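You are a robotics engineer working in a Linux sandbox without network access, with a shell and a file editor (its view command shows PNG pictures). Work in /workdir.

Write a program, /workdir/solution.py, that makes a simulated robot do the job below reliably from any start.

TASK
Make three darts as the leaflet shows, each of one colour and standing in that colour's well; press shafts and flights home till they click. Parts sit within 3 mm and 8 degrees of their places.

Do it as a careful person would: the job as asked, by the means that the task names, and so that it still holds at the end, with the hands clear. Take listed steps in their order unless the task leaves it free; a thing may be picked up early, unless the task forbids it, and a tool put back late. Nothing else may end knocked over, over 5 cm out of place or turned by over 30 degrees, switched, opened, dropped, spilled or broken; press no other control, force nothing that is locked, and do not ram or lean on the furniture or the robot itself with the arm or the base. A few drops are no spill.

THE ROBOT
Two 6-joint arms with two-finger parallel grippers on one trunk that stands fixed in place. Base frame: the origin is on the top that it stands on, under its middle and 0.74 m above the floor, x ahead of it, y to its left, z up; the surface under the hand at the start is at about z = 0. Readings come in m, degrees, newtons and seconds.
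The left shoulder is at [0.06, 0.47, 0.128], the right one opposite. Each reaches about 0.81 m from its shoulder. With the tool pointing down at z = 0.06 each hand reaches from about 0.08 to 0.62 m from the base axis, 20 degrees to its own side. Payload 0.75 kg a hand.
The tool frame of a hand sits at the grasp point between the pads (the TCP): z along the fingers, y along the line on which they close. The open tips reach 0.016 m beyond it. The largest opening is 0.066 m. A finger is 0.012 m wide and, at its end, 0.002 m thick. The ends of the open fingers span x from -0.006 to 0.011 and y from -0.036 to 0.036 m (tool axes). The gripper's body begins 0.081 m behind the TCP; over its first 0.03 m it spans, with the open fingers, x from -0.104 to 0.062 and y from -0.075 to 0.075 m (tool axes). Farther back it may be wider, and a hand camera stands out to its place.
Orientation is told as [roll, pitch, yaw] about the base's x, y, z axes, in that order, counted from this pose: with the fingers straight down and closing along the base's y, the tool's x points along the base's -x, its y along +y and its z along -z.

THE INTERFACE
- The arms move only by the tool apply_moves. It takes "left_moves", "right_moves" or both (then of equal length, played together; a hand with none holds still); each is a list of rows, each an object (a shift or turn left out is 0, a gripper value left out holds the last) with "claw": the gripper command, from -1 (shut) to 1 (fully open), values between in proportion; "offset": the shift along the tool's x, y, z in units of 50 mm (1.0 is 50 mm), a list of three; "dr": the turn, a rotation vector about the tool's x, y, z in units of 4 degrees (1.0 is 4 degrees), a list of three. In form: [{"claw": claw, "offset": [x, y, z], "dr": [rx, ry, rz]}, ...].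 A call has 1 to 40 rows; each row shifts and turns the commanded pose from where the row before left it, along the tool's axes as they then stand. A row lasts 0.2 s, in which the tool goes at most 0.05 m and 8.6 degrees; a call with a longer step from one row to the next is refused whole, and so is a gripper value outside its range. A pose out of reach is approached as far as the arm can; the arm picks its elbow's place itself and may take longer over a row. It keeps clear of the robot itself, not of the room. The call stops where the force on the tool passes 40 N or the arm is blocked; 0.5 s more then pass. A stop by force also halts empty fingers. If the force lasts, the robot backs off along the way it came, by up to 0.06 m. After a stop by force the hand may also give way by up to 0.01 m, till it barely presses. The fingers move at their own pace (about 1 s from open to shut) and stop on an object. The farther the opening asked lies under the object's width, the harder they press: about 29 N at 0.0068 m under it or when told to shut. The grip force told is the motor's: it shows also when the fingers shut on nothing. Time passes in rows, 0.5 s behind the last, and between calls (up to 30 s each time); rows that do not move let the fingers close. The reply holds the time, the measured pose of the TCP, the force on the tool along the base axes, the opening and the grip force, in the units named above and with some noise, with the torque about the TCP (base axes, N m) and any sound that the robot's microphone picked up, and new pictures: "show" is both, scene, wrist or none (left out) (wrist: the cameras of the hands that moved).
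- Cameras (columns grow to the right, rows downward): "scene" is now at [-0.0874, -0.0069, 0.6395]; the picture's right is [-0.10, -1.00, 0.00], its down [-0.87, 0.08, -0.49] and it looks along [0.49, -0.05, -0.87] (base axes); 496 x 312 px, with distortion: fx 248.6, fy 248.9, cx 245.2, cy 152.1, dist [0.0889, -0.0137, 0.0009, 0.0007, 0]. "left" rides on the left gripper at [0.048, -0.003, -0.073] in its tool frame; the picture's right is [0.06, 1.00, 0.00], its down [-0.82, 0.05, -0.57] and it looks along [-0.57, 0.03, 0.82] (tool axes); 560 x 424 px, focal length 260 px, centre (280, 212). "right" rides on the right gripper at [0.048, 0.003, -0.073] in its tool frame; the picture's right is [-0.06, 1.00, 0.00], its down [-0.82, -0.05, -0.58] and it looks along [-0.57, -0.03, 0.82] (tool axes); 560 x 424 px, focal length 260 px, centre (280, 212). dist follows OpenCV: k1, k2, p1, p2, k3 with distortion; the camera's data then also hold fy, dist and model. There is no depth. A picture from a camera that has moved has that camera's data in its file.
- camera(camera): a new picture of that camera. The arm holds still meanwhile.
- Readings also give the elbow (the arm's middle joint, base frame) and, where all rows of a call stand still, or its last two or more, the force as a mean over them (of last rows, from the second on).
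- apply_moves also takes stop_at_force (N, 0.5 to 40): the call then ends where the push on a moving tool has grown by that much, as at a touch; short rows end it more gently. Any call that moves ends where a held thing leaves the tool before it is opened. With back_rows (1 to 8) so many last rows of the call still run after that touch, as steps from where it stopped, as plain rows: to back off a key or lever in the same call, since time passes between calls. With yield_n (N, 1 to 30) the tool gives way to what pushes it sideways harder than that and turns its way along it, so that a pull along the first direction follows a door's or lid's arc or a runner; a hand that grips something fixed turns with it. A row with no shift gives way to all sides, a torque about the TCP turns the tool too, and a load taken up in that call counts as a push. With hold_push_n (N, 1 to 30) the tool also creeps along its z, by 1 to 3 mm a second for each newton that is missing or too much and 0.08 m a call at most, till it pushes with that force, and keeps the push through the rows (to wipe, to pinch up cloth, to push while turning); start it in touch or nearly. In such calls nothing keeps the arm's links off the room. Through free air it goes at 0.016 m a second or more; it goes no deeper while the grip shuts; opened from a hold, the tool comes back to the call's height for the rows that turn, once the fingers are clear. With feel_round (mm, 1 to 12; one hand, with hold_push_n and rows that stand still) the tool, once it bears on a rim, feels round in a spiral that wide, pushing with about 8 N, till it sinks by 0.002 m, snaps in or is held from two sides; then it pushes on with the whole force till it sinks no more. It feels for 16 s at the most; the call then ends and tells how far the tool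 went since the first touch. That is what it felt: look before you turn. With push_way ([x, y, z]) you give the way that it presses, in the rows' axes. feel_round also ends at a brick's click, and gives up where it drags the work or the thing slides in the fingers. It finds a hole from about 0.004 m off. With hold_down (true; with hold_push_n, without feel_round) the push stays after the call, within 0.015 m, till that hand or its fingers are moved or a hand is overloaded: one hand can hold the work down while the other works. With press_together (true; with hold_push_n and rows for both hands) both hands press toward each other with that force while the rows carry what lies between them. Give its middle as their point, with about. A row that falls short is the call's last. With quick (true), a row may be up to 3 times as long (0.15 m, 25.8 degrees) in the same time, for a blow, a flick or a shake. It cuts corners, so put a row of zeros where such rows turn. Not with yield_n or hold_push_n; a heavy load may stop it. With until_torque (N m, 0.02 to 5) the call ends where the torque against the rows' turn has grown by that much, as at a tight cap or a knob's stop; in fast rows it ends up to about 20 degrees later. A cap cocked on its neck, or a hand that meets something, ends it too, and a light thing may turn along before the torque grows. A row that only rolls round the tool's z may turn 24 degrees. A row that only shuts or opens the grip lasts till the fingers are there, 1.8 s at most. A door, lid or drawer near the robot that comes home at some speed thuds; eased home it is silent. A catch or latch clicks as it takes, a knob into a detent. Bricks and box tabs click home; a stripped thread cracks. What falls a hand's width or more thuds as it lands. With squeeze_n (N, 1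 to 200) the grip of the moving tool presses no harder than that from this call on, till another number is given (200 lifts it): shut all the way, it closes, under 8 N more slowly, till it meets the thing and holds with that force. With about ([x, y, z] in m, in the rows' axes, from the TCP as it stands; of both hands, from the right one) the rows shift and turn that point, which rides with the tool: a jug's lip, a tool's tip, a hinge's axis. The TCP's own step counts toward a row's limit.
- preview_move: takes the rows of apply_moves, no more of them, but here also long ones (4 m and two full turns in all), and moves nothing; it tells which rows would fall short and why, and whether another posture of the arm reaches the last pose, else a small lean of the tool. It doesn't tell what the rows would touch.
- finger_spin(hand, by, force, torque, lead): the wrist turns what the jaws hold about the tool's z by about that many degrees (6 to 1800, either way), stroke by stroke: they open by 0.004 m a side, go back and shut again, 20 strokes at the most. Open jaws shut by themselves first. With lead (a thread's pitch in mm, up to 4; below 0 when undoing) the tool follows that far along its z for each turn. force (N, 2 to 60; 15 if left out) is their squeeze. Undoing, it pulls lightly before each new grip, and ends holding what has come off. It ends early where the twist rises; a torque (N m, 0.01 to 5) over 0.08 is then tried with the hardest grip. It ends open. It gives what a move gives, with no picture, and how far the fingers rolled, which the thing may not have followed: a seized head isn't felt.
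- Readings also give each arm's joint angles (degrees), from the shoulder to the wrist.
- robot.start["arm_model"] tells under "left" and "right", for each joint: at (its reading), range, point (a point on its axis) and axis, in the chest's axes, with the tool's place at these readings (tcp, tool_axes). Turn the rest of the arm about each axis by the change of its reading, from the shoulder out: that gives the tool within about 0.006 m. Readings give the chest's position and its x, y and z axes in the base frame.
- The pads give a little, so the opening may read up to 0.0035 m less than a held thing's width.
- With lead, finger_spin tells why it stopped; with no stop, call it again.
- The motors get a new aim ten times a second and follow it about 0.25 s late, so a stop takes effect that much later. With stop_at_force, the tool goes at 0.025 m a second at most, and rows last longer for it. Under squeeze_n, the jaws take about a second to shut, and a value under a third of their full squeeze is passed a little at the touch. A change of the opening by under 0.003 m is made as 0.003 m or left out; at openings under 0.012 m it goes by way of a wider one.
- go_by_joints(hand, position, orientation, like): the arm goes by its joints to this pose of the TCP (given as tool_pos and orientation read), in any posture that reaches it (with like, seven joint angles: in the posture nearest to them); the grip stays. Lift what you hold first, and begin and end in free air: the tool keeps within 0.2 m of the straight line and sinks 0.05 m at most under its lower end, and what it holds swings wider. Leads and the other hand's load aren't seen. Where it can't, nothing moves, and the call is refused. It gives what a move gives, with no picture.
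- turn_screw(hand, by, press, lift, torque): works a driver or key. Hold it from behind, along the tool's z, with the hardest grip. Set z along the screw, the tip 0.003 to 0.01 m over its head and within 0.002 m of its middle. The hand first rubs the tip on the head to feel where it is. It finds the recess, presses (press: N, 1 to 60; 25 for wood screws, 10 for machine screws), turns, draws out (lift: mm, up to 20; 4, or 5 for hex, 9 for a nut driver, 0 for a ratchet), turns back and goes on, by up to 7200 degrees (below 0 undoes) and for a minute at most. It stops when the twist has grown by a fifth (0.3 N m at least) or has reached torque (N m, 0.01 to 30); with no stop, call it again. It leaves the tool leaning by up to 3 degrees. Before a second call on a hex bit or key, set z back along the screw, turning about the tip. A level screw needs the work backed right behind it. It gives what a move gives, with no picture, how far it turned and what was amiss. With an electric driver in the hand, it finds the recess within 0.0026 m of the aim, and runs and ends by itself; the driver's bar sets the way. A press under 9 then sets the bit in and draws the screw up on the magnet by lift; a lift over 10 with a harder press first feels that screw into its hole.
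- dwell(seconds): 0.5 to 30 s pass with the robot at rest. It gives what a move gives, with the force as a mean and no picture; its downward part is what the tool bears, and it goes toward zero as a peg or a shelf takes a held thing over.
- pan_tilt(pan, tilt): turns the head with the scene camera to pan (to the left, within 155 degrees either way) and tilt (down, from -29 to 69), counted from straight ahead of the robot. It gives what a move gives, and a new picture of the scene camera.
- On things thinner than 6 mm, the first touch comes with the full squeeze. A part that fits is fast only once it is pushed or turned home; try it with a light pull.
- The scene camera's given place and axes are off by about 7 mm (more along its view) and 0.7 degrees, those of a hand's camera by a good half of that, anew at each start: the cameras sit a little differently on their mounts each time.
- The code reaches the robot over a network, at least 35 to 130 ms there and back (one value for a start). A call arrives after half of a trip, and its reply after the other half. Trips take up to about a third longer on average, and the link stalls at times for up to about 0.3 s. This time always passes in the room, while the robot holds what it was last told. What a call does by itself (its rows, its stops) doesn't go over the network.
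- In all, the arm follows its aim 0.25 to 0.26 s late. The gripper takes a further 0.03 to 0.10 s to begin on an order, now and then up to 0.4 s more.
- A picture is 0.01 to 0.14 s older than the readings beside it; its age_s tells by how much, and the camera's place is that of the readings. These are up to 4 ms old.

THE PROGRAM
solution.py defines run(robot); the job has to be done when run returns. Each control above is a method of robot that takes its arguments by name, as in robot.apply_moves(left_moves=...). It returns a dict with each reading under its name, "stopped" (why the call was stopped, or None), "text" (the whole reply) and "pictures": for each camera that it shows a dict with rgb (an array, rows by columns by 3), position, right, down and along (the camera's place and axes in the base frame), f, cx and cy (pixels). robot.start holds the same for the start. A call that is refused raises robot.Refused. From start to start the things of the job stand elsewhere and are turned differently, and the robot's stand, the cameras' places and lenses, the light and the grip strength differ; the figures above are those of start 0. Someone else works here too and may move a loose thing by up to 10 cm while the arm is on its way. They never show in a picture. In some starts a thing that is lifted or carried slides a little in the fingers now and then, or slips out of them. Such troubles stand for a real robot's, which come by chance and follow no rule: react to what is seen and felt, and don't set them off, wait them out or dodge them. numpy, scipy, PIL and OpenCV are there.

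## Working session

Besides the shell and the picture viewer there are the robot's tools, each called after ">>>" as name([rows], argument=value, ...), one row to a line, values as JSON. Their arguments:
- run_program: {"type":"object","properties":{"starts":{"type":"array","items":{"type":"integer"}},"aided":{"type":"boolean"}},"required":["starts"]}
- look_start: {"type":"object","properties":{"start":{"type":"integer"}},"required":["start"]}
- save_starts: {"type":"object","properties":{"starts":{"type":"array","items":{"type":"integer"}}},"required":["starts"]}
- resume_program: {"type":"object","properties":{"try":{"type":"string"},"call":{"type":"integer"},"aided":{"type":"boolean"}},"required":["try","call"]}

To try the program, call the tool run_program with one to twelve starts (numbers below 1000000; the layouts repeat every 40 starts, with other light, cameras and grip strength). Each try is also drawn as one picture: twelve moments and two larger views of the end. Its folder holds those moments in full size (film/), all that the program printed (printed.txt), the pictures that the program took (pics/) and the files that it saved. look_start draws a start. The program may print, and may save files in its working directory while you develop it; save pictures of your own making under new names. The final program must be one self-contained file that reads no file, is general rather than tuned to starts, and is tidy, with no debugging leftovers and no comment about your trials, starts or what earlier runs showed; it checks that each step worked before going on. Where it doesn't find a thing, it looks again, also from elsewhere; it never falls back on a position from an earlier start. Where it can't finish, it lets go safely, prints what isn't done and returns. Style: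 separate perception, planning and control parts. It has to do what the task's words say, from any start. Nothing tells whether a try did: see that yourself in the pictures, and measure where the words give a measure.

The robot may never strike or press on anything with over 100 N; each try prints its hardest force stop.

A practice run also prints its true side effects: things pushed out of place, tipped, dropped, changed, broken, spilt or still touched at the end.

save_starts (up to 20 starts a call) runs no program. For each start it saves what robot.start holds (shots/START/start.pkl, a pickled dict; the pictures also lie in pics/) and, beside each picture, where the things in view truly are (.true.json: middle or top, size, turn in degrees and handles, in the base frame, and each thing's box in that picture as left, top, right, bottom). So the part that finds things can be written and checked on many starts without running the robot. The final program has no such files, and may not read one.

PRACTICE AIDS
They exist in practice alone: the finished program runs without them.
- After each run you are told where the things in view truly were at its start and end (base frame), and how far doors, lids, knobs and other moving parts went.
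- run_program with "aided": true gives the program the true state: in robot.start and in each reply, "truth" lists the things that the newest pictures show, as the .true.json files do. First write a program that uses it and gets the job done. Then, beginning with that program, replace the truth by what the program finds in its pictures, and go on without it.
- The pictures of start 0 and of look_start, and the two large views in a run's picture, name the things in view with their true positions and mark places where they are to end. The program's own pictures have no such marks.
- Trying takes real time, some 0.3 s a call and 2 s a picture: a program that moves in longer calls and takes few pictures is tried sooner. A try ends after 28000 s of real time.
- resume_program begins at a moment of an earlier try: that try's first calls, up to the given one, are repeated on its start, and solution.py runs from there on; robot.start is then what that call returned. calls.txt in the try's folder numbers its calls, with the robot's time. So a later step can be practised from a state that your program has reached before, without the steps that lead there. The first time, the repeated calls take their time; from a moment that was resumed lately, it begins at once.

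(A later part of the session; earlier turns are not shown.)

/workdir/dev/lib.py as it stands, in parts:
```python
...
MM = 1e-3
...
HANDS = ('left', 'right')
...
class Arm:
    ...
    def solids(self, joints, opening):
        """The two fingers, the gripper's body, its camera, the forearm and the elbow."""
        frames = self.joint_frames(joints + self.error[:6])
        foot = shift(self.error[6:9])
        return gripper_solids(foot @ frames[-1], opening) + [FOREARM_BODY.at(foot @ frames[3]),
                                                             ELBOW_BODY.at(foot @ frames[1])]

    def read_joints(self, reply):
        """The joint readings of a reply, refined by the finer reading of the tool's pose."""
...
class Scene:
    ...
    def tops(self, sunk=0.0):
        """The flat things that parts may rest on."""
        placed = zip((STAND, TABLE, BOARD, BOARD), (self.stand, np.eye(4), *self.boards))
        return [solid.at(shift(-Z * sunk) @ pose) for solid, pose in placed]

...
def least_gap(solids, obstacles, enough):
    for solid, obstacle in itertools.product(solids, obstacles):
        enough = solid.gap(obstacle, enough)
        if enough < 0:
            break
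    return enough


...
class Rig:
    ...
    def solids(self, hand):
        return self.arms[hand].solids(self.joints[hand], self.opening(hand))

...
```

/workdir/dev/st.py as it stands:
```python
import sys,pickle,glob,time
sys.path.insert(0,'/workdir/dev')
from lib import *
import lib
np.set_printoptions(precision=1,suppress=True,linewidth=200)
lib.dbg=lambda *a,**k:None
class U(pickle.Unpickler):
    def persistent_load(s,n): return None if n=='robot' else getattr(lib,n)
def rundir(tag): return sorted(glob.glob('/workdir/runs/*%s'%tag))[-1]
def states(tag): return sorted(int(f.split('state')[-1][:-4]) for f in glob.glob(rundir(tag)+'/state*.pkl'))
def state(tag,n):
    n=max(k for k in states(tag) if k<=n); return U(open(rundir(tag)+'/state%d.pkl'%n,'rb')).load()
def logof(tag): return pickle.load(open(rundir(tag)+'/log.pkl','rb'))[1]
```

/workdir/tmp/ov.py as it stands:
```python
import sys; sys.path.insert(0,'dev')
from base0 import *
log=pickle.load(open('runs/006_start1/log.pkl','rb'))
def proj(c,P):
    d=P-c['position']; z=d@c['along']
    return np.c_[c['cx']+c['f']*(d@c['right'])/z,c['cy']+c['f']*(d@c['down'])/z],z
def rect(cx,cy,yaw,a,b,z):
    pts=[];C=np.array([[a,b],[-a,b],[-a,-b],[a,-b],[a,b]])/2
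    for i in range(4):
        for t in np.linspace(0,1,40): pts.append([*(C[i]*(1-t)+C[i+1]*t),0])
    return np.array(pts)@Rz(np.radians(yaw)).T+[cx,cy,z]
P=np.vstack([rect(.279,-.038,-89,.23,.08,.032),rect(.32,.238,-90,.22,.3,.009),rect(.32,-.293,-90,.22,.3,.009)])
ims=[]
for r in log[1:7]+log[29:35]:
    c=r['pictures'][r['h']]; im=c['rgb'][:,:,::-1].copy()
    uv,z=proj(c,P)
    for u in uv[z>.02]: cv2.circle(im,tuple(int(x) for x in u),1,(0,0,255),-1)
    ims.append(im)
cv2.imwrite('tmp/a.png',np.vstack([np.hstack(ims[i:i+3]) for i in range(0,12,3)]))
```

>>> run_program(starts=[171,241,242,243,244,245,246,247], aided=true)

```text
start 171: the program ran to its end; ended at 828 s after 554 calls; force stops 0; side effects: none; picture: runs/042_start171/film.png
truly, at the start (base frame, m): dart stand middle [0.253, -0.026, 0.016], turned -95.0 degrees; red dart nose middle [0.398, 0.051, 0.014], turned 85.0 degrees; brass collar middle [0.187, -0.194, 0.015], turned 132.0 degrees; blue dart nose middle [0.296, 0.113, 0.009], turned -178.0 degrees; brass collar middle [0.437, -0.359, 0.015], turned 103.0 degrees; green dart nose middle [0.194, 0.214, 0.023], turned 79.0 degrees; brass collar middle [0.297, -0.388, 0.015], turned -129.0 degrees; red dart shaft middle [0.38, 0.182, 0.071], turned -89.0 degrees; red dart flight middle [0.472, -0.313, 0.023], turned -79.0 degrees; blue dart shaft middle [0.377, 0.312, 0.071], turned -89.0 degrees; blue dart flight middle [0.159, -0.115, 0.014], turned 15.0 degrees; green dart shaft middle [0.379, 0.247, 0.071], turned -89.0 degrees; green dart flight middle [0.179, -0.38, 0.011], turned -169.0 degrees; dart leaflet middle [0.571, -0.015, 0.133], turned -89.0 degrees; shaft board middle [0.318, 0.246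, 0.017], turned -89.0 degrees; flight board middle [0.331, -0.285, 0.011], turned -89.0 degrees
truly, at the end (base frame, m): dart stand middle [0.253, -0.026, 0.016], turned -95.0 degrees; red dart nose middle [0.261, 0.049, 0.036], turned 85.0 degrees; brass collar middle [0.261, 0.049, 0.056], turned 42.0 degrees; blue dart nose middle [0.254, -0.026, 0.036], turned 44.0 degrees; brass collar middle [0.246, -0.101, 0.056], turned 164.0 degrees; green dart nose middle [0.246, -0.101, 0.036], turned -103.0 degrees; brass collar middle [0.254, -0.026, 0.056], turned 23.0 degrees; red dart shaft middle [0.261, 0.049, 0.096], turned 165.0 degrees; red dart flight middle [0.263, 0.053, 0.166], turned 149.0 degrees; blue dart shaft middle [0.254, -0.026, 0.096], turned 165.0 degrees; blue dart flight middle [0.254, -0.021, 0.166], turned 178.0 degrees; green dart shaft middle [0.246, -0.101, 0.096], turned -151.0 degrees; green dart flight middle [0.244, -0.097, 0.166], turned -149.0 degrees; flight board middle [0.331, -0.285, 0.011], turned -89.0 degrees; shaft board middle [0.318, 0.246, 0.017], turned -89.0 degrees; dart leaflet middle [0.571, -0.015, 0.133], turned -89.0 degrees
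All three darts are made.

start 241: the program ran to its end; ended at 795 s after 528 calls; force stops 0; side effects: none; picture: runs/042_start241/film.png
truly, at the start (base frame, m): dart stand middle [0.279, -0.039, 0.016], turned -89.0 degrees; red dart nose middle [0.157, -0.13, 0.014], turned -27.0 degrees; blue dart nose middle [0.3, 0.401, 0.014], turned 172.0 degrees; brass collar middle [0.371, -0.143, 0.006], turned 67.0 degrees; green dart nose middle [0.339, 0.192, 0.023], turned -129.0 degrees; red dart shaft middle [0.38, 0.173, 0.071], turned -90.0 degrees; red dart flight middle [0.462, -0.36, 0.023], turned -8.0 degrees; blue dart shaft middle [0.38, 0.303, 0.071], turned -90.0 degrees; blue dart flight middle [0.178, -0.204, 0.023], turned 4.0 degrees; green dart shaft middle [0.38, 0.238, 0.071], turned -90.0 degrees; green dart flight middle [0.172, -0.385, 0.023], turned 173.0 degrees; shaft board middle [0.32, 0.238, 0.017], turned -90.0 degrees; flight board middle [0.32, -0.293, 0.011], turned -90.0 degrees; dart leaflet middle [0.566, -0.028, 0.133], turned -90.0 degrees
truly, at the end (base frame, m): dart stand middle [0.279, -0.039, 0.016], turned -89.0 degrees; red dart nose middle [0.278, 0.037, 0.036], turned -28.0 degrees; blue dart nose middle [0.279, -0.038, 0.036], turned 9.0 degrees; brass collar middle [0.28, -0.114, 0.056], turned 78.0 degrees; green dart nose middle [0.281, -0.114, 0.036], turned 150.0 degrees; brass collar middle [0.279, -0.038, 0.056], turned 150.0 degrees; red dart shaft middle [0.278, 0.037, 0.096], turned -59.0 degrees; red dart flight middle [0.281, 0.04, 0.166], turned 148.0 degrees; blue dart shaft middle [0.279, -0.038, 0.096], turned -46.0 degrees; blue dart flight middle [0.279, -0.034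, 0.166], turned -179.0 degrees; green dart shaft middle [0.281, -0.114, 0.096], turned -13.0 degrees; green dart flight middle [0.285, -0.114, 0.166], turned 90.0 degrees; flight board middle [0.32, -0.293, 0.011], turned -90.0 degrees; shaft board middle [0.319, 0.238, 0.017], turned -90.0 degrees; dart leaflet middle [0.566, -0.028, 0.133], turned -90.0 degrees
Setback with the green dart: the green flight is not where it was.
All three darts are made.

start 242: the program ran to its end; ended at 794 s after 533 calls; force stops 0; side effects: none; picture: runs/042_start242/film.png
truly, at the start (base frame, m): dart stand middle [0.248, -0.023, 0.016], turned -83.0 degrees; red dart nose middle [0.38, 0.018, 0.014], turned -21.0 degrees; brass collar middle [0.397, -0.256, 0.015], turned 167.0 degrees; blue dart nose middle [0.489, 0.276, 0.009], turned 98.0 degrees; brass collar middle [0.372, -0.084, 0.006], turned -27.0 degrees; green dart nose middle [0.402, 0.065, 0.014], turned -74.0 degrees; brass collar middle [0.191, -0.311, 0.015], turned 138.0 degrees; red dart shaft middle [0.377, 0.181, 0.071], turned -92.0 degrees; red dart flight middle [0.244, -0.289, 0.023], turned -51.0 degrees; blue dart shaft middle [0.381, 0.311, 0.071], turned -92.0 degrees; blue dart flight middle [0.425, -0.338, 0.023], turned -17.0 degrees; green dart shaft middle [0.379, 0.246, 0.071], turned -92.0 degrees; green dart flight middle [0.251, -0.437, 0.014], turned 26.0 degrees; flight board middle [0.303, -0.283, 0.011], turned -92.0 degrees; shaft board middle [0.319, 0.248, 0.017], turned -92.0 degrees; dart leaflet middle [0.557, -0.025, 0.133], turned -92.0 degrees
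truly, at the end (base frame, m): dart stand middle [0.248, -0.023, 0.016], turned -83.0 degrees; red dart nose middle [0.239, 0.052, 0.036], turned -25.0 degrees; brass collar middle [0.258, -0.097, 0.056], turned 48.0 degrees; blue dart nose middle [0.248, -0.022, 0.036], turned -39.0 degrees; brass collar middle [0.249, -0.022, 0.056], turned -50.0 degrees; green dart nose middle [0.258, -0.097, 0.036], turned -179.0 degrees; brass collar middle [0.239, 0.052, 0.056], turned -6.0 degrees; red dart shaft middle [0.239, 0.052, 0.096], turned -76.0 degrees; red dart flight middle [0.236, 0.055, 0.166], turned -136.0 degrees; blue dart shaft middle [0.248, -0.022, 0.096], turned 137.0 degrees; blue dart flight middle [0.251, -0.018, 0.166], turned 150.0 degrees; green dart shaft middle [0.258, -0.097, 0.096], turned -165.0 degrees; green dart flight middle [0.26, -0.093, 0.166], turned 149.0 degrees; flight board middle [0.304, -0.283, 0.011], turned -92.0 degrees; shaft board middle [0.319, 0.248, 0.017], turned -92.0 degrees; dart leaflet middle [0.558, -0.025, 0.133], turned -92.0 degrees
All three darts are made.

start 243: the program ran to its end; ended at 855 s after 570 calls; force stops 0; side effects: none; picture: runs/042_start243/film.png
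truly, at the start (base frame, m): dart stand middle [0.289, -0.008, 0.016], turned -96.0 degrees; red dart nose middle [0.177, 0.062, 0.014], turned -142.0 degrees; brass collar middle [0.168, -0.198, 0.007], turned 87.0 degrees; blue dart nose middle [0.207, 0.328, 0.023], turned 43.0 degrees; brass collar middle [0.2, -0.004, 0.006], turned -104.0 degrees; green dart nose middle [0.169, 0.249, 0.009], turned 81.0 degrees; brass collar middle [0.226, -0.309, 0.015], turned 120.0 degrees; red dart shaft middle [0.396, 0.187, 0.071], turned -90.0 degrees; red dart flight middle [0.183, -0.34, 0.012], turned 35.0 degrees; blue dart shaft middle [0.397, 0.317, 0.071], turned -90.0 degrees; blue dart flight middle [0.346, -0.24, 0.023], turned 47.0 degrees; green dart shaft middle [0.397, 0.252, 0.071], turned -90.0 degrees; green dart flight middle [0.412, 0.029, 0.014], turned -71.0 degrees; shaft board middle [0.336, 0.252, 0.017], turned -90.0 degrees; dart leaflet middle [0.582, -0.014, 0.133], turned -90.0 degrees; flight board middle [0.335, -0.279, 0.011], turned -90.0 degrees
truly, at the end (base frame, m): dart stand middle [0.289, -0.008, 0.016], turned -96.0 degrees; red dart nose middle [0.297, 0.067, 0.036], turned -141.0 degrees; brass collar middle [0.281, -0.082, 0.056], turned -134.0 degrees; blue dart nose middle [0.29, -0.008, 0.036], turned 177.0 degrees; green dart nose middle [0.281, -0.082, 0.036], turned 161.0 degrees; brass collar middle [0.29, -0.008, 0.056], turned 45.0 degrees; red dart shaft middle [0.297, 0.067, 0.096], turned 1.0 degrees; red dart flight middle [0.302, 0.067, 0.166], turned 91.0 degrees; blue dart shaft middle [0.29, -0.008, 0.096], turned 135.0 degrees; blue dart flight middle [0.293, -0.004, 0.166], turned 135.0 degrees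; green dart shaft middle [0.281, -0.082, 0.096], turned -120.0 degrees; green dart flight middle [0.284, -0.078, 0.166], turned 152.0 degrees; flight board middle [0.335, -0.279, 0.011], turned -90.0 degrees; shaft board middle [0.336, 0.253, 0.017], turned -90.0 degrees; dart leaflet middle [0.582, -0.014, 0.133], turned -90.0 degrees
Setback with the green dart: the green nose is not where it was.
All three darts are made.

start 244: the program ran to its end; ended at 836 s after 556 calls; force stops 0; side effects: none; picture: runs/042_start244/film.png
truly, at the start (base frame, m): dart stand middle [0.242, -0.041, 0.016], turned -82.0 degrees; red dart nose middle [0.387, -0.001, 0.014], turned -37.0 degrees; blue dart nose middle [0.34, 0.162, 0.023], turned -103.0 degrees; green dart nose middle [0.363, 0.253, 0.023], turned 134.0 degrees; brass collar middle [0.366, -0.17, 0.006], turned 61.0 degrees; red dart shaft middle [0.391, 0.151, 0.071], turned -91.0 degrees; red dart flight middle [0.285, -0.384, 0.023], turned 159.0 degrees; blue dart shaft middle [0.393, 0.281, 0.071], turned -91.0 degrees; blue dart flight middle [0.363, -0.069, 0.014], turned -39.0 degrees; green dart shaft middle [0.392, 0.216, 0.071], turned -91.0 degrees; green dart flight middle [0.225, -0.383, 0.023], turned -57.0 degrees; shaft board middle [0.332, 0.217, 0.017], turned -91.0 degrees; flight board middle [0.321, -0.314, 0.011], turned -91.0 degrees; dart leaflet middle [0.573, -0.054, 0.133], turned -91.0 degrees
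truly, at the end (base frame, m): dart stand middle [0.242, -0.041, 0.016], turned -82.0 degrees; red dart nose middle [0.231, 0.033, 0.036], turned -38.0 degrees; brass collar middle [0.252, -0.116, 0.056], turned -156.0 degrees; blue dart nose middle [0.241, -0.041, 0.036], turned 107.0 degrees; brass collar middle [0.231, 0.033, 0.056], turned -110.0 degrees; green dart nose middle [0.253, -0.116, 0.036], turned 44.0 degrees; brass collar middle [0.241, -0.041, 0.056], turned -179.0 degrees; red dart shaft middle [0.231, 0.033, 0.096], turned -30.0 degrees; red dart flight middle [0.232, 0.037, 0.166], turned 163.0 degrees; blue dart shaft middle [0.241, -0.041, 0.096], turned -119.0 degrees; blue dart flight middle [0.243, -0.037, 0.166], turned 160.0 degrees; green dart shaft middle [0.253, -0.116, 0.096], turned -16.0 degrees; green dart flight middle [0.257, -0.114, 0.166], turned 107.0 degrees; flight board middle [0.322, -0.314, 0.011], turned -91.0 degrees; shaft board middle [0.33, 0.218, 0.017], turned -91.0 degrees; dart leaflet middle [0.573, -0.054, 0.133], turned -91.0 degrees
All three darts are made.

start 245: the program ran to its end; ended at 826 s after 543 calls; force stops 0; side effects: none; picture: runs/042_start245/film.png
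truly, at the start (base frame, m): dart stand middle [0.259, -0.019, 0.016], turned -88.0 degrees; red dart nose middle [0.174, -0.065, 0.014], turned 16.0 degrees; brass collar middle [0.419, -0.123, 0.006], turned 111.0 degrees; blue dart nose middle [0.425, 0.373, 0.014], turned 82.0 degrees; brass collar middle [0.362, -0.041, 0.006], turned 112.0 degrees; green dart nose middle [0.332, 0.185, 0.023], turned -70.0 degrees; brass collar middle [0.314, -0.495, 0.006], turned 81.0 degrees; red dart shaft middle [0.38, 0.173, 0.071], turned -90.0 degrees; red dart flight middle [0.336, -0.121, 0.014], turned 80.0 degrees; blue dart shaft middle [0.38, 0.303, 0.071], turned -90.0 degrees; blue dart flight middle [0.422, -0.233, 0.023], turned 96.0 degrees; green dart shaft middle [0.38, 0.238, 0.071], turned -90.0 degrees; green dart flight middle [0.183, -0.372, 0.023], turned -102.0 degrees; shaft board middle [0.32, 0.238, 0.017], turned -90.0 degrees; flight board middle [0.32, -0.293, 0.011], turned -90.0 degrees; dart leaflet middle [0.566, -0.028, 0.133], turned -90.0 degrees
truly, at the end (base frame, m): dart stand middle [0.259, -0.019, 0.016], turned -88.0 degrees; red dart nose middle [0.257, 0.056, 0.036], turned -135.0 degrees; brass collar middle [0.257, 0.056, 0.056], turned 20.0 degrees; blue dart nose middle [0.259, -0.019, 0.036], turned 82.0 degrees; brass collar middle [0.259, -0.019, 0.056], turned -42.0 degrees; green dart nose middle [0.261, -0.094, 0.036], turned 130.0 degrees; brass collar middle [0.261, -0.094, 0.056], turned 166.0 degrees; red dart shaft middle [0.257, 0.056, 0.096], turned -90.0 degrees; red dart flight middle [0.259, 0.06, 0.166], turned 148.0 degrees; blue dart shaft middle [0.259, -0.019, 0.096], turned 131.0 degrees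; blue dart flight middle [0.256, -0.017, 0.166], turned -121.0 degrees; green dart shaft middle [0.261, -0.094, 0.096], turned -150.0 degrees; green dart flight middle [0.258, -0.091, 0.166], turned -136.0 degrees; flight board middle [0.32, -0.293, 0.011], turned -90.0 degrees; shaft board middle [0.32, 0.238, 0.017], turned -90.0 degrees; dart leaflet middle [0.566, -0.028, 0.133], turned -90.0 degrees
Setback with the green dart: the right hand finds no clear way.
All three darts are made.

start 246: the program ran to its end; ended at 970 s after 645 calls; force stops 0; side effects: none; picture: runs/042_start246/film.png
truly, at the start (base frame, m): dart stand middle [0.295, -0.024, 0.016], turned -80.0 degrees; red dart nose middle [0.297, 0.393, 0.014], turned -163.0 degrees; brass collar middle [0.404, -0.17, 0.006], turned 142.0 degrees; blue dart nose middle [0.478, 0.212, 0.009], turned 87.0 degrees; brass collar middle [0.348, -0.46, 0.006], turned -112.0 degrees; green dart nose middle [0.408, 0.004, 0.014], turned 75.0 degrees; brass collar middle [0.186, -0.429, 0.007], turned -179.0 degrees; red dart shaft middle [0.36, 0.167, 0.071], turned -89.0 degrees; red dart flight middle [0.195, -0.359, 0.023], turned -73.0 degrees; blue dart shaft middle [0.358, 0.297, 0.071], turned -89.0 degrees; blue dart flight middle [0.428, -0.295, 0.023], turned 93.0 degrees; green dart shaft middle [0.359, 0.232, 0.071], turned -89.0 degrees; green dart flight middle [0.402, -0.088, 0.014], turned 152.0 degrees; shaft board middle [0.299, 0.231, 0.017], turned -89.0 degrees; flight board middle [0.307, -0.3, 0.011], turned -89.0 degrees; dart leaflet middle [0.549, -0.031, 0.133], turned -89.0 degrees
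truly, at the end (base frame, m): dart stand middle [0.295, -0.025, 0.016], turned -80.0 degrees; red dart nose middle [0.282, 0.049, 0.036], turned -163.0 degrees; brass collar middle [0.295, -0.024, 0.056], turned -99.0 degrees; blue dart nose middle [0.295, -0.024, 0.036], turned -13.0 degrees; brass collar middle [0.309, -0.099, 0.056], turned -53.0 degrees; green dart nose middle [0.309, -0.098, 0.036], turned -47.0 degrees; brass collar middle [0.282, 0.049, 0.056], turned 149.0 degrees; red dart shaft middle [0.282, 0.049, 0.096], turned 134.0 degrees; red dart flight middle [0.28, 0.053, 0.166], turned -150.0 degrees; blue dart shaft middle [0.295, -0.024, 0.096], turned 135.0 degrees; blue dart flight middle [0.299, -0.026, 0.166], turned 71.0 degrees; green dart shaft middle [0.309, -0.098, 0.096], turned 0.0 degrees; green dart flight middle [0.313, -0.101, 0.166], turned 61.0 degrees; flight board middle [0.307, -0.3, 0.011], turned -89.0 degrees; shaft board middle [0.298, 0.231, 0.017], turned -89.0 degrees; dart leaflet middle [0.549, -0.031, 0.133], turned -89.0 degrees
Setback with the green dart: the green nose is not where it was.
Setback with the blue dart: the brass collar is not seen in the fingers.
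Setback with the red dart: the right hand finds no clear way.
All three darts are made.

start 247: the program ran to its end; ended at 880 s after 602 calls; force stops 0; side effects: none; picture: runs/042_start247/film.png
truly, at the start (base frame, m): dart stand middle [0.299, -0.002, 0.016], turned -82.0 degrees; red dart nose middle [0.212, 0.289, 0.023], turned 94.0 degrees; brass collar middle [0.412, 0.097, 0.006], turned -40.0 degrees; blue dart nose middle [0.384, 0.361, 0.023], turned 157.0 degrees; brass collar middle [0.215, -0.189, 0.015], turned -10.0 degrees; green dart nose middle [0.199, 0.013, 0.014], turned 62.0 degrees; brass collar middle [0.272, -0.396, 0.007], turned 4.0 degrees; red dart shaft middle [0.379, 0.194, 0.071], turned -91.0 degrees; red dart flight middle [0.207, -0.278, 0.023], turned -29.0 degrees; blue dart shaft middle [0.381, 0.324, 0.071], turned -91.0 degrees; blue dart flight middle [0.419, -0.145, 0.014], turned 46.0 degrees; green dart shaft middle [0.38, 0.259, 0.071], turned -91.0 degrees; green dart flight middle [0.353, -0.325, 0.023], turned -76.0 degrees; shaft board middle [0.32, 0.26, 0.017], turned -91.0 degrees; flight board middle [0.312, -0.271, 0.011], turned -91.0 degrees; dart leaflet middle [0.562, -0.009, 0.133], turned -91.0 degrees
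truly, at the end (base frame, m): dart stand middle [0.299, -0.002, 0.016], turned -82.0 degrees; red dart nose middle [0.29, 0.072, 0.036], turned -161.0 degrees; brass collar middle [0.299, -0.002, 0.056], turned -144.0 degrees; blue dart nose middle [0.299, -0.002, 0.036], turned 158.0 degrees; brass collar middle [0.31, -0.077, 0.056], turned -11.0 degrees; green dart nose middle [0.309, -0.077, 0.036], turned 60.0 degrees; red dart shaft middle [0.29, 0.072, 0.096], turned 165.0 degrees; red dart flight middle [0.287, 0.075, 0.166], turned -134.0 degrees; blue dart shaft middle [0.299, -0.002, 0.096], turned -30.0 degrees; blue dart flight middle [0.304, -0.003, 0.166], turned 73.0 degrees; green dart shaft middle [0.309, -0.077, 0.096], turned -4.0 degrees; green dart flight middle [0.307, -0.081, 0.166], turned -29.0 degrees; shaft board middle [0.319, 0.261, 0.017], turned -91.0 degrees; flight board middle [0.312, -0.271, 0.011], turned -91.0 degrees; dart leaflet middle [0.562, -0.009, 0.133], turned -91.0 degrees
Setback with the green dart: the green flight is not where it was.
All three darts are made.
```

```bash
cd /workdir/dev; cp -r ../src ../tmp/src_v10; ./py audit.py 042_start171 042_start24{1..7} | cut -c1-330; cat > ../tmp/s.py <<'E'
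from st import *
log=logof('041_start171'); job=state('041_start171',56)[0]; st=job.scene.tops()[:1]
for i in range(60,72):
    n,k,r=log[i]; print(i+1,n,[h for h in HANDS if k.get(h+'_moves')],max(len(k.get(h+'_moves') or []) for h in HANDS),r['clock'],[(r[h+'_tool_pos'],r[h+'_contact_force'],round(least_gap(job.arms[h].solids(job.arms[h].read_joints(r),r[h+'_opening']),st,.2)/MM)) for h in HANDS],[t['centre'] for t in r.get('truth',[]) if 'stand' in t['name']] if k.get('show') else '')
E
./py ../tmp/s.py; grep -n -B22 -A22 "not seen in the fingers" ../runs/042_start246/trace.txt | cut -c1-170
```

```text
tart171 OK F16 DET1 JAM1 EAS3 ent1 | |
tart241 OK F17  | green flight@379-383:77 |  383 564.7 SETBACK green flight the green flight is not where it was 
tart242 OK F20 DET2 EAS3 | |
tart243 OK F17 DET3 EAS2 | green nose@79-82:88 |  82 115.9 SETBACK green nose the green nose is not where it was 
tart244 OK F17 DET2 EAS2 | |
tart245 OK F16 DET2 EAS1 | |  260 382.7 SETBACK green collar the right hand finds no clear way 
tart246 OK F18 DET5 EAS2 | green nose@56-60:81 |  60 81.2 SETBACK green nose the green nose is not where it was   349 515.1 SETBACK blue collar the brass collar is not seen in the fingers   404 599.5 SETBACK red collar the right hand finds no clear way 
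tart247 OK F18 DET2 EAS1 | green flight@292-304:90 |  422 607.2 SETBACK green flight the green flight is not where it was 
61 apply_moves ['left'] 3 79.6 [([0.1903, 0.2017, 0.0469], [0.4, -1.8, 3.4], 46), ([0.4104, -0.415, 0.2126], [-1.0, -0.6, -0.9], 200)] 
62 apply_moves ['left'] 6 81.3 [([0.1927, 0.2089, 0.0361], [0.4, -1.4, 3.6], 41), ([0.4104, -0.415, 0.2126], [-1.6, -0.9, -1.2], 200)] 
63 apply_moves ['left'] 6 83.1 [([0.192, 0.2083, 0.0368], [-0.5, -1.5, 3.0], 42), ([0.4105, -0.415, 0.2125], [-1.8, -0.9, -1.2], 200)] 
64 apply_moves ['left'] 1 83.9 [([0.192, 0.2085, 0.0366], [0.6, -0.6, 2.9], 41), ([0.4105, -0.415, 0.2125], [-2.5, -1.2, -0.2], 200)] [[0.253, -0.026, 0.016]]
65 apply_moves ['left'] 1 84.9 [([0.1919, 0.2089, 0.0362], [-0.7, 0.2, 2.4], 41), ([0.4105, -0.415, 0.2125], [-2.1, -0.6, -0.1], 200)] 
66 apply_moves ['left'] 3 86.1 [([0.192, 0.2095, 0.0697], [0.7, -1.0, -5.0], 54), ([0.4105, -0.415, 0.2125], [-1.8, -0.5, -0.2], 200)] 
299- 322 476.9    in [  0.4  -0.7 -12.1] [0.4, 1.6, 3.1] 4.90 None
300- 323 478.5    in [  1.3  -0.1 -23.6] [2.0, 1.1, 2.7] 5.60 None
301- 324 480.1    in [  1.4  -0.4 -43.6] [2.0, 1.4, 2.8] 5.20 None
302- 325 481.4    in [ -0.   -1.9 -64. ] [1.6, 1.4, 2.3] 4.70 None
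303- 326 482.4    in [  1.  -1. -83.] [1.3, 0.9, 2.9] 5.00 None
304- 327 483.1    in [  0.6  -1.5 -98.2] [1.8, 1.3, 2.5] 5.30 None
305- 328 483.9    in [   0.6   -1.6 -102.2] [2.4, 0.9, 3.2] 4.20 None
306- 329 484.8    in [   0.7   -1.4 -104.8] [2.2, 1.6, 4.2] 5.00 None
307- 333 489.6   placed brass collar green 2 [9.2 7.1]  | err [-1.5  3.1 -1.9] t0 | err [-1.5  2.1 -1.2] t0 REL [ 0.   1.  -0.8]
308- 333 489.6 saved 333
309- 333 489.6 brass collar by right cost 2.2 tilt 0.00
310- 334 489.6   travel right 2 [ 41.4  25.4  86.4  -1.   69.1 -45.4] 22.00
311- 337 497.5   reach True moved 0.7 turned 0.0 [ 1.1 -0.1 46. ]
312- 339 500.6    settle [-0.4  0.1 -1. ]
313- 340 501.4   reach True moved 0.1 turned 0.0 [ 0.1 -0.5 -1.3] | err [ 0.2  1.9 -0. ] t0
314- 341 502.7   grip 13.90 28.30 purchase 9.75
315- 343 503.9   travel left 1 [-22. -10.  94.   0.  92.   0.] 22.00
316- 345 507.1   travel right 2 [  62.5   31.6   49.9   -1.    99.4 -129.3] 22.00
317- 347 510.8   travel left 1 [-38.9   3.9 106.2 -44.9  81.6  32.9] 22.00
318- 349 515.1     register dark [-0.3  1.7] 21.70 0.71
319- 349 515.1     held first 0.33 0.14
320- 349 515.1     held best 0.33 0.14 10
321: 349 515.1 SETBACK blue collar the brass collar is not seen in the fingers 
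322- 353 518.2   travel left 1 [-35.4  17.3  92.4 -49.4  68.9  -5. ] 22.00
323- 356 521.4   travel left 1 [ -37.4   33.3   74.9  -66.    60.1 -140.7] 22.00
324- 358 527.1   stand 87.74 0.30
325- 359 527.1   travel right 2 [ 74.8  18.  100.5  -1.   62.3  18. ] 22.00
326- 362 535.0    settle [-0.5  0.5 -0.3]
327- 366 538.2   travel right 1 [ 59.2  -2.2 100.8  16.7  75.9   1.9] 22.00
328- 368 540.8   search brass collar [164.8 -74.5  25. ] 1 [164.2 -73.5   5.2] None
329- 368 540.8 saved 368
330- 368 540.8 brass collar by right cost 2.2 tilt 0.00
331- 369 540.8   travel right 1 [74.9 17.3 99.4 -1.  64.2 33.1] 22.00
332- 372 548.0   reach True moved 0.4 turned 0.0 [-3.2 -1.9 45.6]
333- 374 551.0    settle [-0.8  0.1  0.5]
334- 375 551.9   reach True moved 0.6 turned 0.0 [-0.2 -0.5 -1.2] | err [-1.3 -0.1 -0.3] t0
335- 376 553.1   grip 13.70 27.30 purchase 9.75
336- 378 554.3   travel left 1 [-22. -10.  94.   0.  92.   0.] 22.00
337- 380 560.3   travel right 2 [  62.4   31.7   49.7   -1.    99.5 -129.7] 22.00
338- 382 565.2   travel left 1 [-31.1  20.7 100.9 -84.5  75.   25.1] 22.00
339- 384 570.1     register dark [-1.5  1.1] 22.80 0.61
340- 384 570.1     held first 0.56 0.17
341- 384 570.1     held best 0.56 0.17 10
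342- 384 570.1    purchase 8.25
343- 384 570.1     support brass collar [5.  7.1] [55, 15] [-0.  -0.   0.2] [0.2 0.2 0. ]Traceback (most recent call last):
  File "/workdir/dev/../tmp/s.py", line 4, in <module>
    n,k,r=log[i]; print(i+1,n,[h for h in HANDS if k.get(h+'_moves')],max(len(k.get(h+'_moves') or []) for h in HANDS),r['clock'],[(r[h+'_tool_pos'],r[h+'_contact_force'],round(least_gap(job.arms[h].solids(job.arms[h].read_joints(r),r[h+'_opening']),st,.2)/MM)) for h in HANDS],[t['centre'] for t in r.get('truth',[]) if 'stand' in t['name']] if k.get('show') else '')
                                                                                                                       ~^^^^^^^^^
KeyError: 'clock'
```

```bash
cd /workdir/dev; sed -i "s/    n,k,r=log\[i\]; print/    n,k,r=log[i]\n    if 'clock' in r: print/" ../tmp/s.py; ./py ../tmp/s.py | tail -5; grep -n "held first" ../runs/04[12]_*/trace.txt | awk '{print $(NF-1)}' | sort -n | head -20 | tr '\n' ' '; cat ov.py; ./py ov.py 042_start246 45 5 2 349:r:r 349:l:r 384:r:r 384:l:r
```

```text
66 apply_moves ['left'] 3 86.1 [([0.192, 0.2095, 0.0697], [0.7, -1.0, -5.0], 54), ([0.4105, -0.415, 0.2125], [-1.8, -0.5, -0.2], 200)] 
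68 apply_moves ['left'] 25 92.1 [([0.2478, -0.096, 0.0883], [-4.3, 10.7, 0.2], 40), ([0.4105, -0.415, 0.2124], [-1.4, -0.4, -0.2], 200)] 
70 apply_moves ['right'] 15 96.5 [([0.2486, -0.0968, 0.0885], [-3.2, 8.1, 0.9], 40), ([0.3221, -0.1663, 0.0756], [1.2, -1.0, 3.8], 36)] 
71 apply_moves ['left', 'right'] 1 97.2 [([0.2486, -0.0969, 0.0885], [-3.7, 7.5, 0.7], 40), ([0.3219, -0.1663, 0.0755], [0.4, 0.0, 3.3], 36)] [[0.233, -0.048, 0.016]]
72 apply_moves ['left'] 1 98.6 [([0.2493, -0.0968, 0.0883], [-0.9, -0.9, -0.7], 40), ([0.3218, -0.1663, 0.0753], [-0.3, -0.4, 2.2], 37)] 
0.33 0.46 0.48 0.51 0.53 0.56 0.57 0.59 0.63 0.64 0.65 0.66 0.67 0.67 0.68 0.71 0.71 0.71 0.71 0.71 # usage: ov.py run R S cols call:hand ...  crops centred on the carrying hand's fingertips (carrier = h2 or own)
import sys,pickle,glob,cv2,numpy as np
sys.path.insert(0,'/workdir/dev')
from lib import *
d=sorted(glob.glob('/workdir/runs/*%s'%sys.argv[1]))[-1]; R=int(sys.argv[2]); S=int(sys.argv[3]); cols=int(sys.argv[4])
start,log=pickle.load(open(d+'/log.pkl','rb')); T=[]
import types
class U(pickle.Unpickler):
    def persistent_load(s,n): return None if n=='robot' else globals()[n]
job=U(open(sorted(glob.glob(d+'/state*.pkl'))[0],'rb')).load()[0]
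H={'l':'left','r':'right'}
for a in sys.argv[5:]:
    n,h,c=a.split(':'); v=View(log[int(n)-1][2],H[h],job.arms,job.rig.gains[H[h]]); im=log[int(n)-1][2]['pictures'][H[h]]['rgb'][...,::-1]
    p=carry(v.tools[H[c]],Z*TIP) if c in H else np.array(c.split(','),float)*MM
    c=v.project(p)[0]
    M=np.array([[S,0,(R-c[0])*S],[0,S,(R-c[1])*S]],float); t=cv2.warpAffine(np.ascontiguousarray(im),M,(2*R*S,2*R*S),flags=cv2.INTER_CUBIC)
    cv2.putText(t,'%s %s'%(n,h),(2,14),0,0.5,(0,255,255),1); T.append(t)
T+=[T[0]*0]*(-len(T)%cols); cv2.imwrite('/workdir/tmp/a.png',np.vstack([np.hstack(T[i:i+cols]) for i in range(0,len(T),cols)]))
```

View /workdir/tmp/a.png

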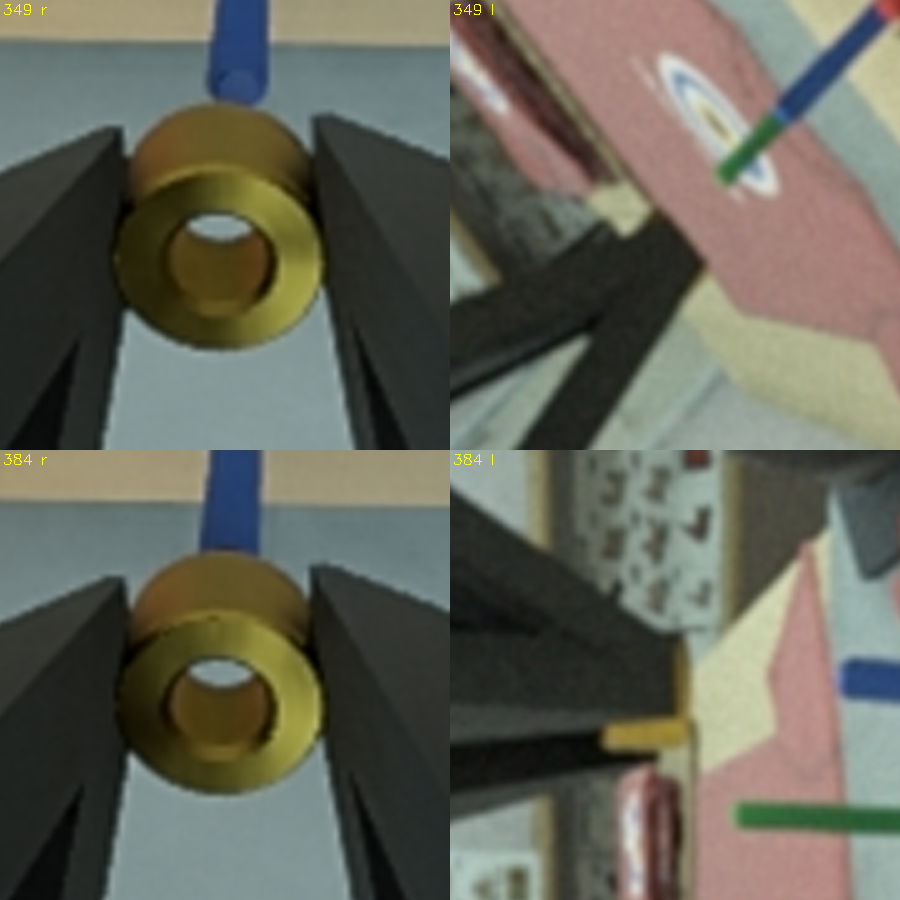

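```bash
cd /workdir; cat src/00_head.py; cat src/70_rig.py; cat dev/build.sh; grep -n "dbg\|_save" src/*.py | wc -l; python3 -m pyflakes --version; python3 -m pycodestyle --version
```

```text
"""Assembles three darts in their stand with a two-armed robot.

The robot first photographs the table with both hand cameras. From these
pictures it finds the furniture and the parts, and works out how far its arms
truly are from their readings. It then follows the leaflet: noses, shafts,
collars, flights. One hand carries a part while the other watches it from the
side, and every step is checked before the next begins.

Lengths are in metres, angles in radians, poses are 4 x 4 matrices in the base
frame. A part's frame sits at its lower end with z along its axis.
"""
import contextlib
import copy
import functools
import itertools
from collections import Counter, defaultdict
from dataclasses import dataclass, field, replace

import cv2
import numpy as np
from scipy.spatial import ConvexHull

MM = 1e-3
DEG = np.pi / 180
X, Y, Z = np.eye(3)
HANDS = ('left', 'right')
COLOURS = ('red', 'blue', 'green')


class Setback(Exception):
    """A step did not work and has to be looked at again."""


class NoWay(Setback):
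    """A move cannot be made, and nothing has moved."""


class BadGrip(Setback):
    """A part is held in a way that is of no use."""


# =============================================================================
# Control: moving soft joints accurately
# =============================================================================

PLAY = np.array([0.05, 0.5, 0.35, 0.18, 0.2, 0.16]) * DEG      # friction lag of a moving joint
GREATEST_SAG = 2 * DEG
FULL_SQUEEZE, FIN_SQUEEZE = 200, 8      # newtons


class Rig:
    """The link to the robot.

    A joint trails its command by a steady sag, and by its friction against the
    way it last went. Both are added to the commands, and the sag is learnt anew
    from each free move.
    """

    def __init__(self, robot):
        self.robot = robot
        self.arms = {hand: Arm(hand) for hand in HANDS}
        for arm in self.arms.values():
            arm.read_mount(robot.start)
        self.clicks = 0
        self._note(robot.start)
        self.gains = {hand: np.ones(3) for hand in HANDS}
        self.command = dict(self.joints)
        self.aim = dict(self.joints)
        self.freedom = dict.fromkeys(HANDS, 1.0)
        self.sag = {hand: np.zeros(6) for hand in HANDS}
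        self.way = {hand: np.zeros(6) for hand in HANDS}
        self.asked = {hand: self.opening(hand) for hand in HANDS}

    def _note(self, reply):
        self.reply = reply
        self.clicks += any(sound in str(reply.get('heard')) for sound in ('snap', 'click'))
        self.joints = {hand: arm.read_joints(reply) for hand, arm in self.arms.items()}

    def _play(self, rows, **options):
        """One call of apply_moves with rows for each hand."""
        try:
            self._note(self.robot.apply_moves(**{hand + '_moves': rows[hand] for hand in rows}, **options))
        except self.robot.Refused as refusal:
            raise Setback(f'a move was refused: {refusal}') from None
        if self.reply['stopped']:
            for hand in rows:
                self.command[hand] = self.aim[hand] = self.joints[hand]
                self.freedom[hand] = 0
            raise Setback(f'a move was stopped: {self.reply["stopped"]}')

    def tool(self, hand):
        return self.arms[hand].pose(self.joints[hand])

    def opening(self, hand):
        return self.reply[hand + '_opening']

    def lift_force(self, hand):
        """How hard something pushes the hand up, the joints' friction included."""
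        return self.reply[hand + '_contact_force'][2]

    def solids(self, hand):
        return self.arms[hand].solids(self.joints[hand], self.opening(hand))

    def look(self, *hands):
        """Lets the arms come to rest and returns a view from each of these hands."""
        self._play({hand: [{}] for hand in hands}, show='wrist')
        return [View(self.reply, hand, self.arms, self.gains[hand]) for hand in hands]

    def balance(self, views):
        """Sets each camera's white balance by these views, and applies it to them."""
        for hand in HANDS:
            own = [view for view in views if view.hand == hand]
            gains = colour_gains([view.image for view in own])
            self.gains[hand] = self.gains[hand] * gains
            for view in own:
                view.balance(gains)

    def _rows(self, hand, commands, start):
        """Rows of apply_moves through commanded postures, and the posture after each row."""
        arm, rows, reached = self.arms[hand], [], []
        for end in commands:
            for count in itertools.count(1):
                postures = np.linspace(start, end, count + 1)
                poses = [arm.nominal_pose(joints) for joints in postures]
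                moves = np.array([twist_of(invert(a) @ b) for a, b in zip(poses, poses[1:])])
                if (np.linalg.norm(moves.reshape(-1, 2, 3), axis=2) < (0.042, 8 * DEG)).all():
                    break
            rows += [{'offset': (move[:3] / 0.05).tolist(), 'dr': (move[3:] / (4 * DEG)).tolist()}
                     for move in moves]
            reached += list(postures[1:])
            start = end
        return rows, reached

    def reaches(self, hand, path):
        """Whether the robot itself finds a path from its present posture in reach."""
        rows, _ = self._rows(hand, path, self.command[hand])
        while len(rows) > 40:
            first, second = (nudge(np.r_[np.array(row['offset']) * 0.05, np.array(row['dr']) * 4 * DEG])
                             for row in rows[:2])
            move = twist_of(first @ second)
            rows[:2] = [{'offset': (move[:3] / 0.05).tolist(), 'dr': (move[3:] / (4 * DEG)).tolist()}]
        try:
            return 'short' not in self.robot.preview_move(**{hand + '_moves': rows})['text']
        except self.robot.Refused:
            return False

    def _send(self, hand, commands, **options):
        """Plays commanded postures."""
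        rows, reached = self._rows(hand, commands, self.command[hand])
        rows[0]['claw'] = float(np.clip(2 * self.asked[hand] / FULL_OPENING - 1, -1, 1))
        for first in range(0, len(rows), 40):
            self._play({hand: rows[first:first + 40]}, **options)
            self.command[hand] = reached[:first + 40][-1]

    def follow(self, hand, path, opening=None, freedom=1.0):
        """Moves through postures, one row each at least.

        `freedom` is how far the readings after the move tell the sag: 0 if it may end in touch.
        """
        if opening is not None:
            self.asked[hand] = opening
        way, commands = self.way[hand], []
        if self.freedom[hand]:
            lag = self.command[hand] - self.joints[hand] - PLAY * way
            sag = np.clip(lag, -GREATEST_SAG, GREATEST_SAG)
            self.command[hand] = self.command[hand] - (lag - sag)       # the rest was never carried out
            self.sag[hand] += self.freedom[hand] * (sag - self.sag[hand])
        here = self.origin(hand)
        for joints in path:
            moving = np.abs(joints - here) > 0.05 * DEG
            way[moving] = np.sign(joints - here)[moving]
            here = np.where(moving, joints, here)
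            commands.append(joints + self.sag[hand] + PLAY * way)
        self.aim[hand], self.freedom[hand] = path[-1], freedom
        self._send(hand, commands)

    def origin(self, hand):
        """The posture that the next move counts from."""
        return self.joints[hand] if self.freedom[hand] == 1 else self.aim[hand]

    def glide(self, hand, *tools, step=12 * MM, **how):
        """Moves the tool through poses along straight lines."""
        arm, path = self.arms[hand], []
        for start, end in zip((arm.pose(self.origin(hand)), *tools), tools):
            leg = straight(arm, start, end, step)
            if leg is None:
                raise NoWay(f'the {hand} hand cannot reach that far')
            path += leg
        self.follow(hand, path, **how)

    def settle(self, hand, tool, point, back, tolerance):
        """Tries to bring the tool to a pose, and a point in its frame to within tolerances along x, y and z.

        Friction makes small steps erratic, so a miss is mended by going `back` and coming again.
        A firm touch ends that. Tells whether the tool got there, roughly at least.
        """
        approach, misses = [shift(back * share) @ tool for share in (1, 1, 0.75, 0.5, 0.25, 0)], []
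        firm = max(self.lift_force(hand), 0) + 11
        for widening in (1, 1, 1.2, 1.4, 1.7, 2, 2.5, 3):
            self.glide(hand, *approach, freedom=0.6)
            misses.append(carry(self.tool(hand), point) - carry(tool, point))
            dbg('   settle', misses[-1] / MM)
            if self.lift_force(hand) > firm:
                dbg('   TOUCH', self.lift_force(hand), firm)
                self.relax(hand)
                break
            if np.linalg.norm(misses[-1] / tolerance) < widening:
                return True
            if len(misses) > 3 and np.linalg.norm(np.mean(misses[-3:], axis=0)) > 3 * MM:
                break
        return np.linalg.norm(misses[-1]) < 3 * MM

    def push(self, hand, tool, force):
        """Exerts that much more force, and draws the tool back to the pose that it is to keep meanwhile.

        Only the shoulder and the elbow give way under load; the wrist is held by its friction.
        """
        arm, joints = self.arms[hand], self.joints[hand]
        kept = arm.joints_for(tool, JOINT_SLACK)
        give = arm.torques(joints, force, tool[:3, 3]) / STIFFNESS * (1, 1, 1, 0, 0, 0)
        self.freedom[hand] = 0
        self._send(hand, [self.command[hand] + give + (0 if kept is None else 0.7 * (kept - joints))])

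    def relax(self, hand):
        """Takes all push off, the hand staying where it is."""
        self.aim[hand], self.freedom[hand] = self.joints[hand], 0
        self.way[hand][:] = 0
        self._send(hand, [self.joints[hand] + self.sag[hand]])

    def grip(self, hand, opening, squeeze=FULL_SQUEEZE):
        """Sets the fingers, the arm staying as it is, and returns the opening reached."""
        self.asked[hand] = opening
        self._send(hand, [self.command[hand]], squeeze_n=squeeze)
        self.freedom[hand] = 0
        return self.opening(hand)


#!/bin/bash
# builds dev/lib.py from the sources; with an argument also solution.py (optionally with an extra tail file)
cd /workdir; cat src/*.py > dev/lib.py
if [ "$1" = "sol" ]; then cat dev/lib.py $2 > solution.py; fi
29
python3.13: No module named pyflakes
python3.13: No module named pycodestyle
```

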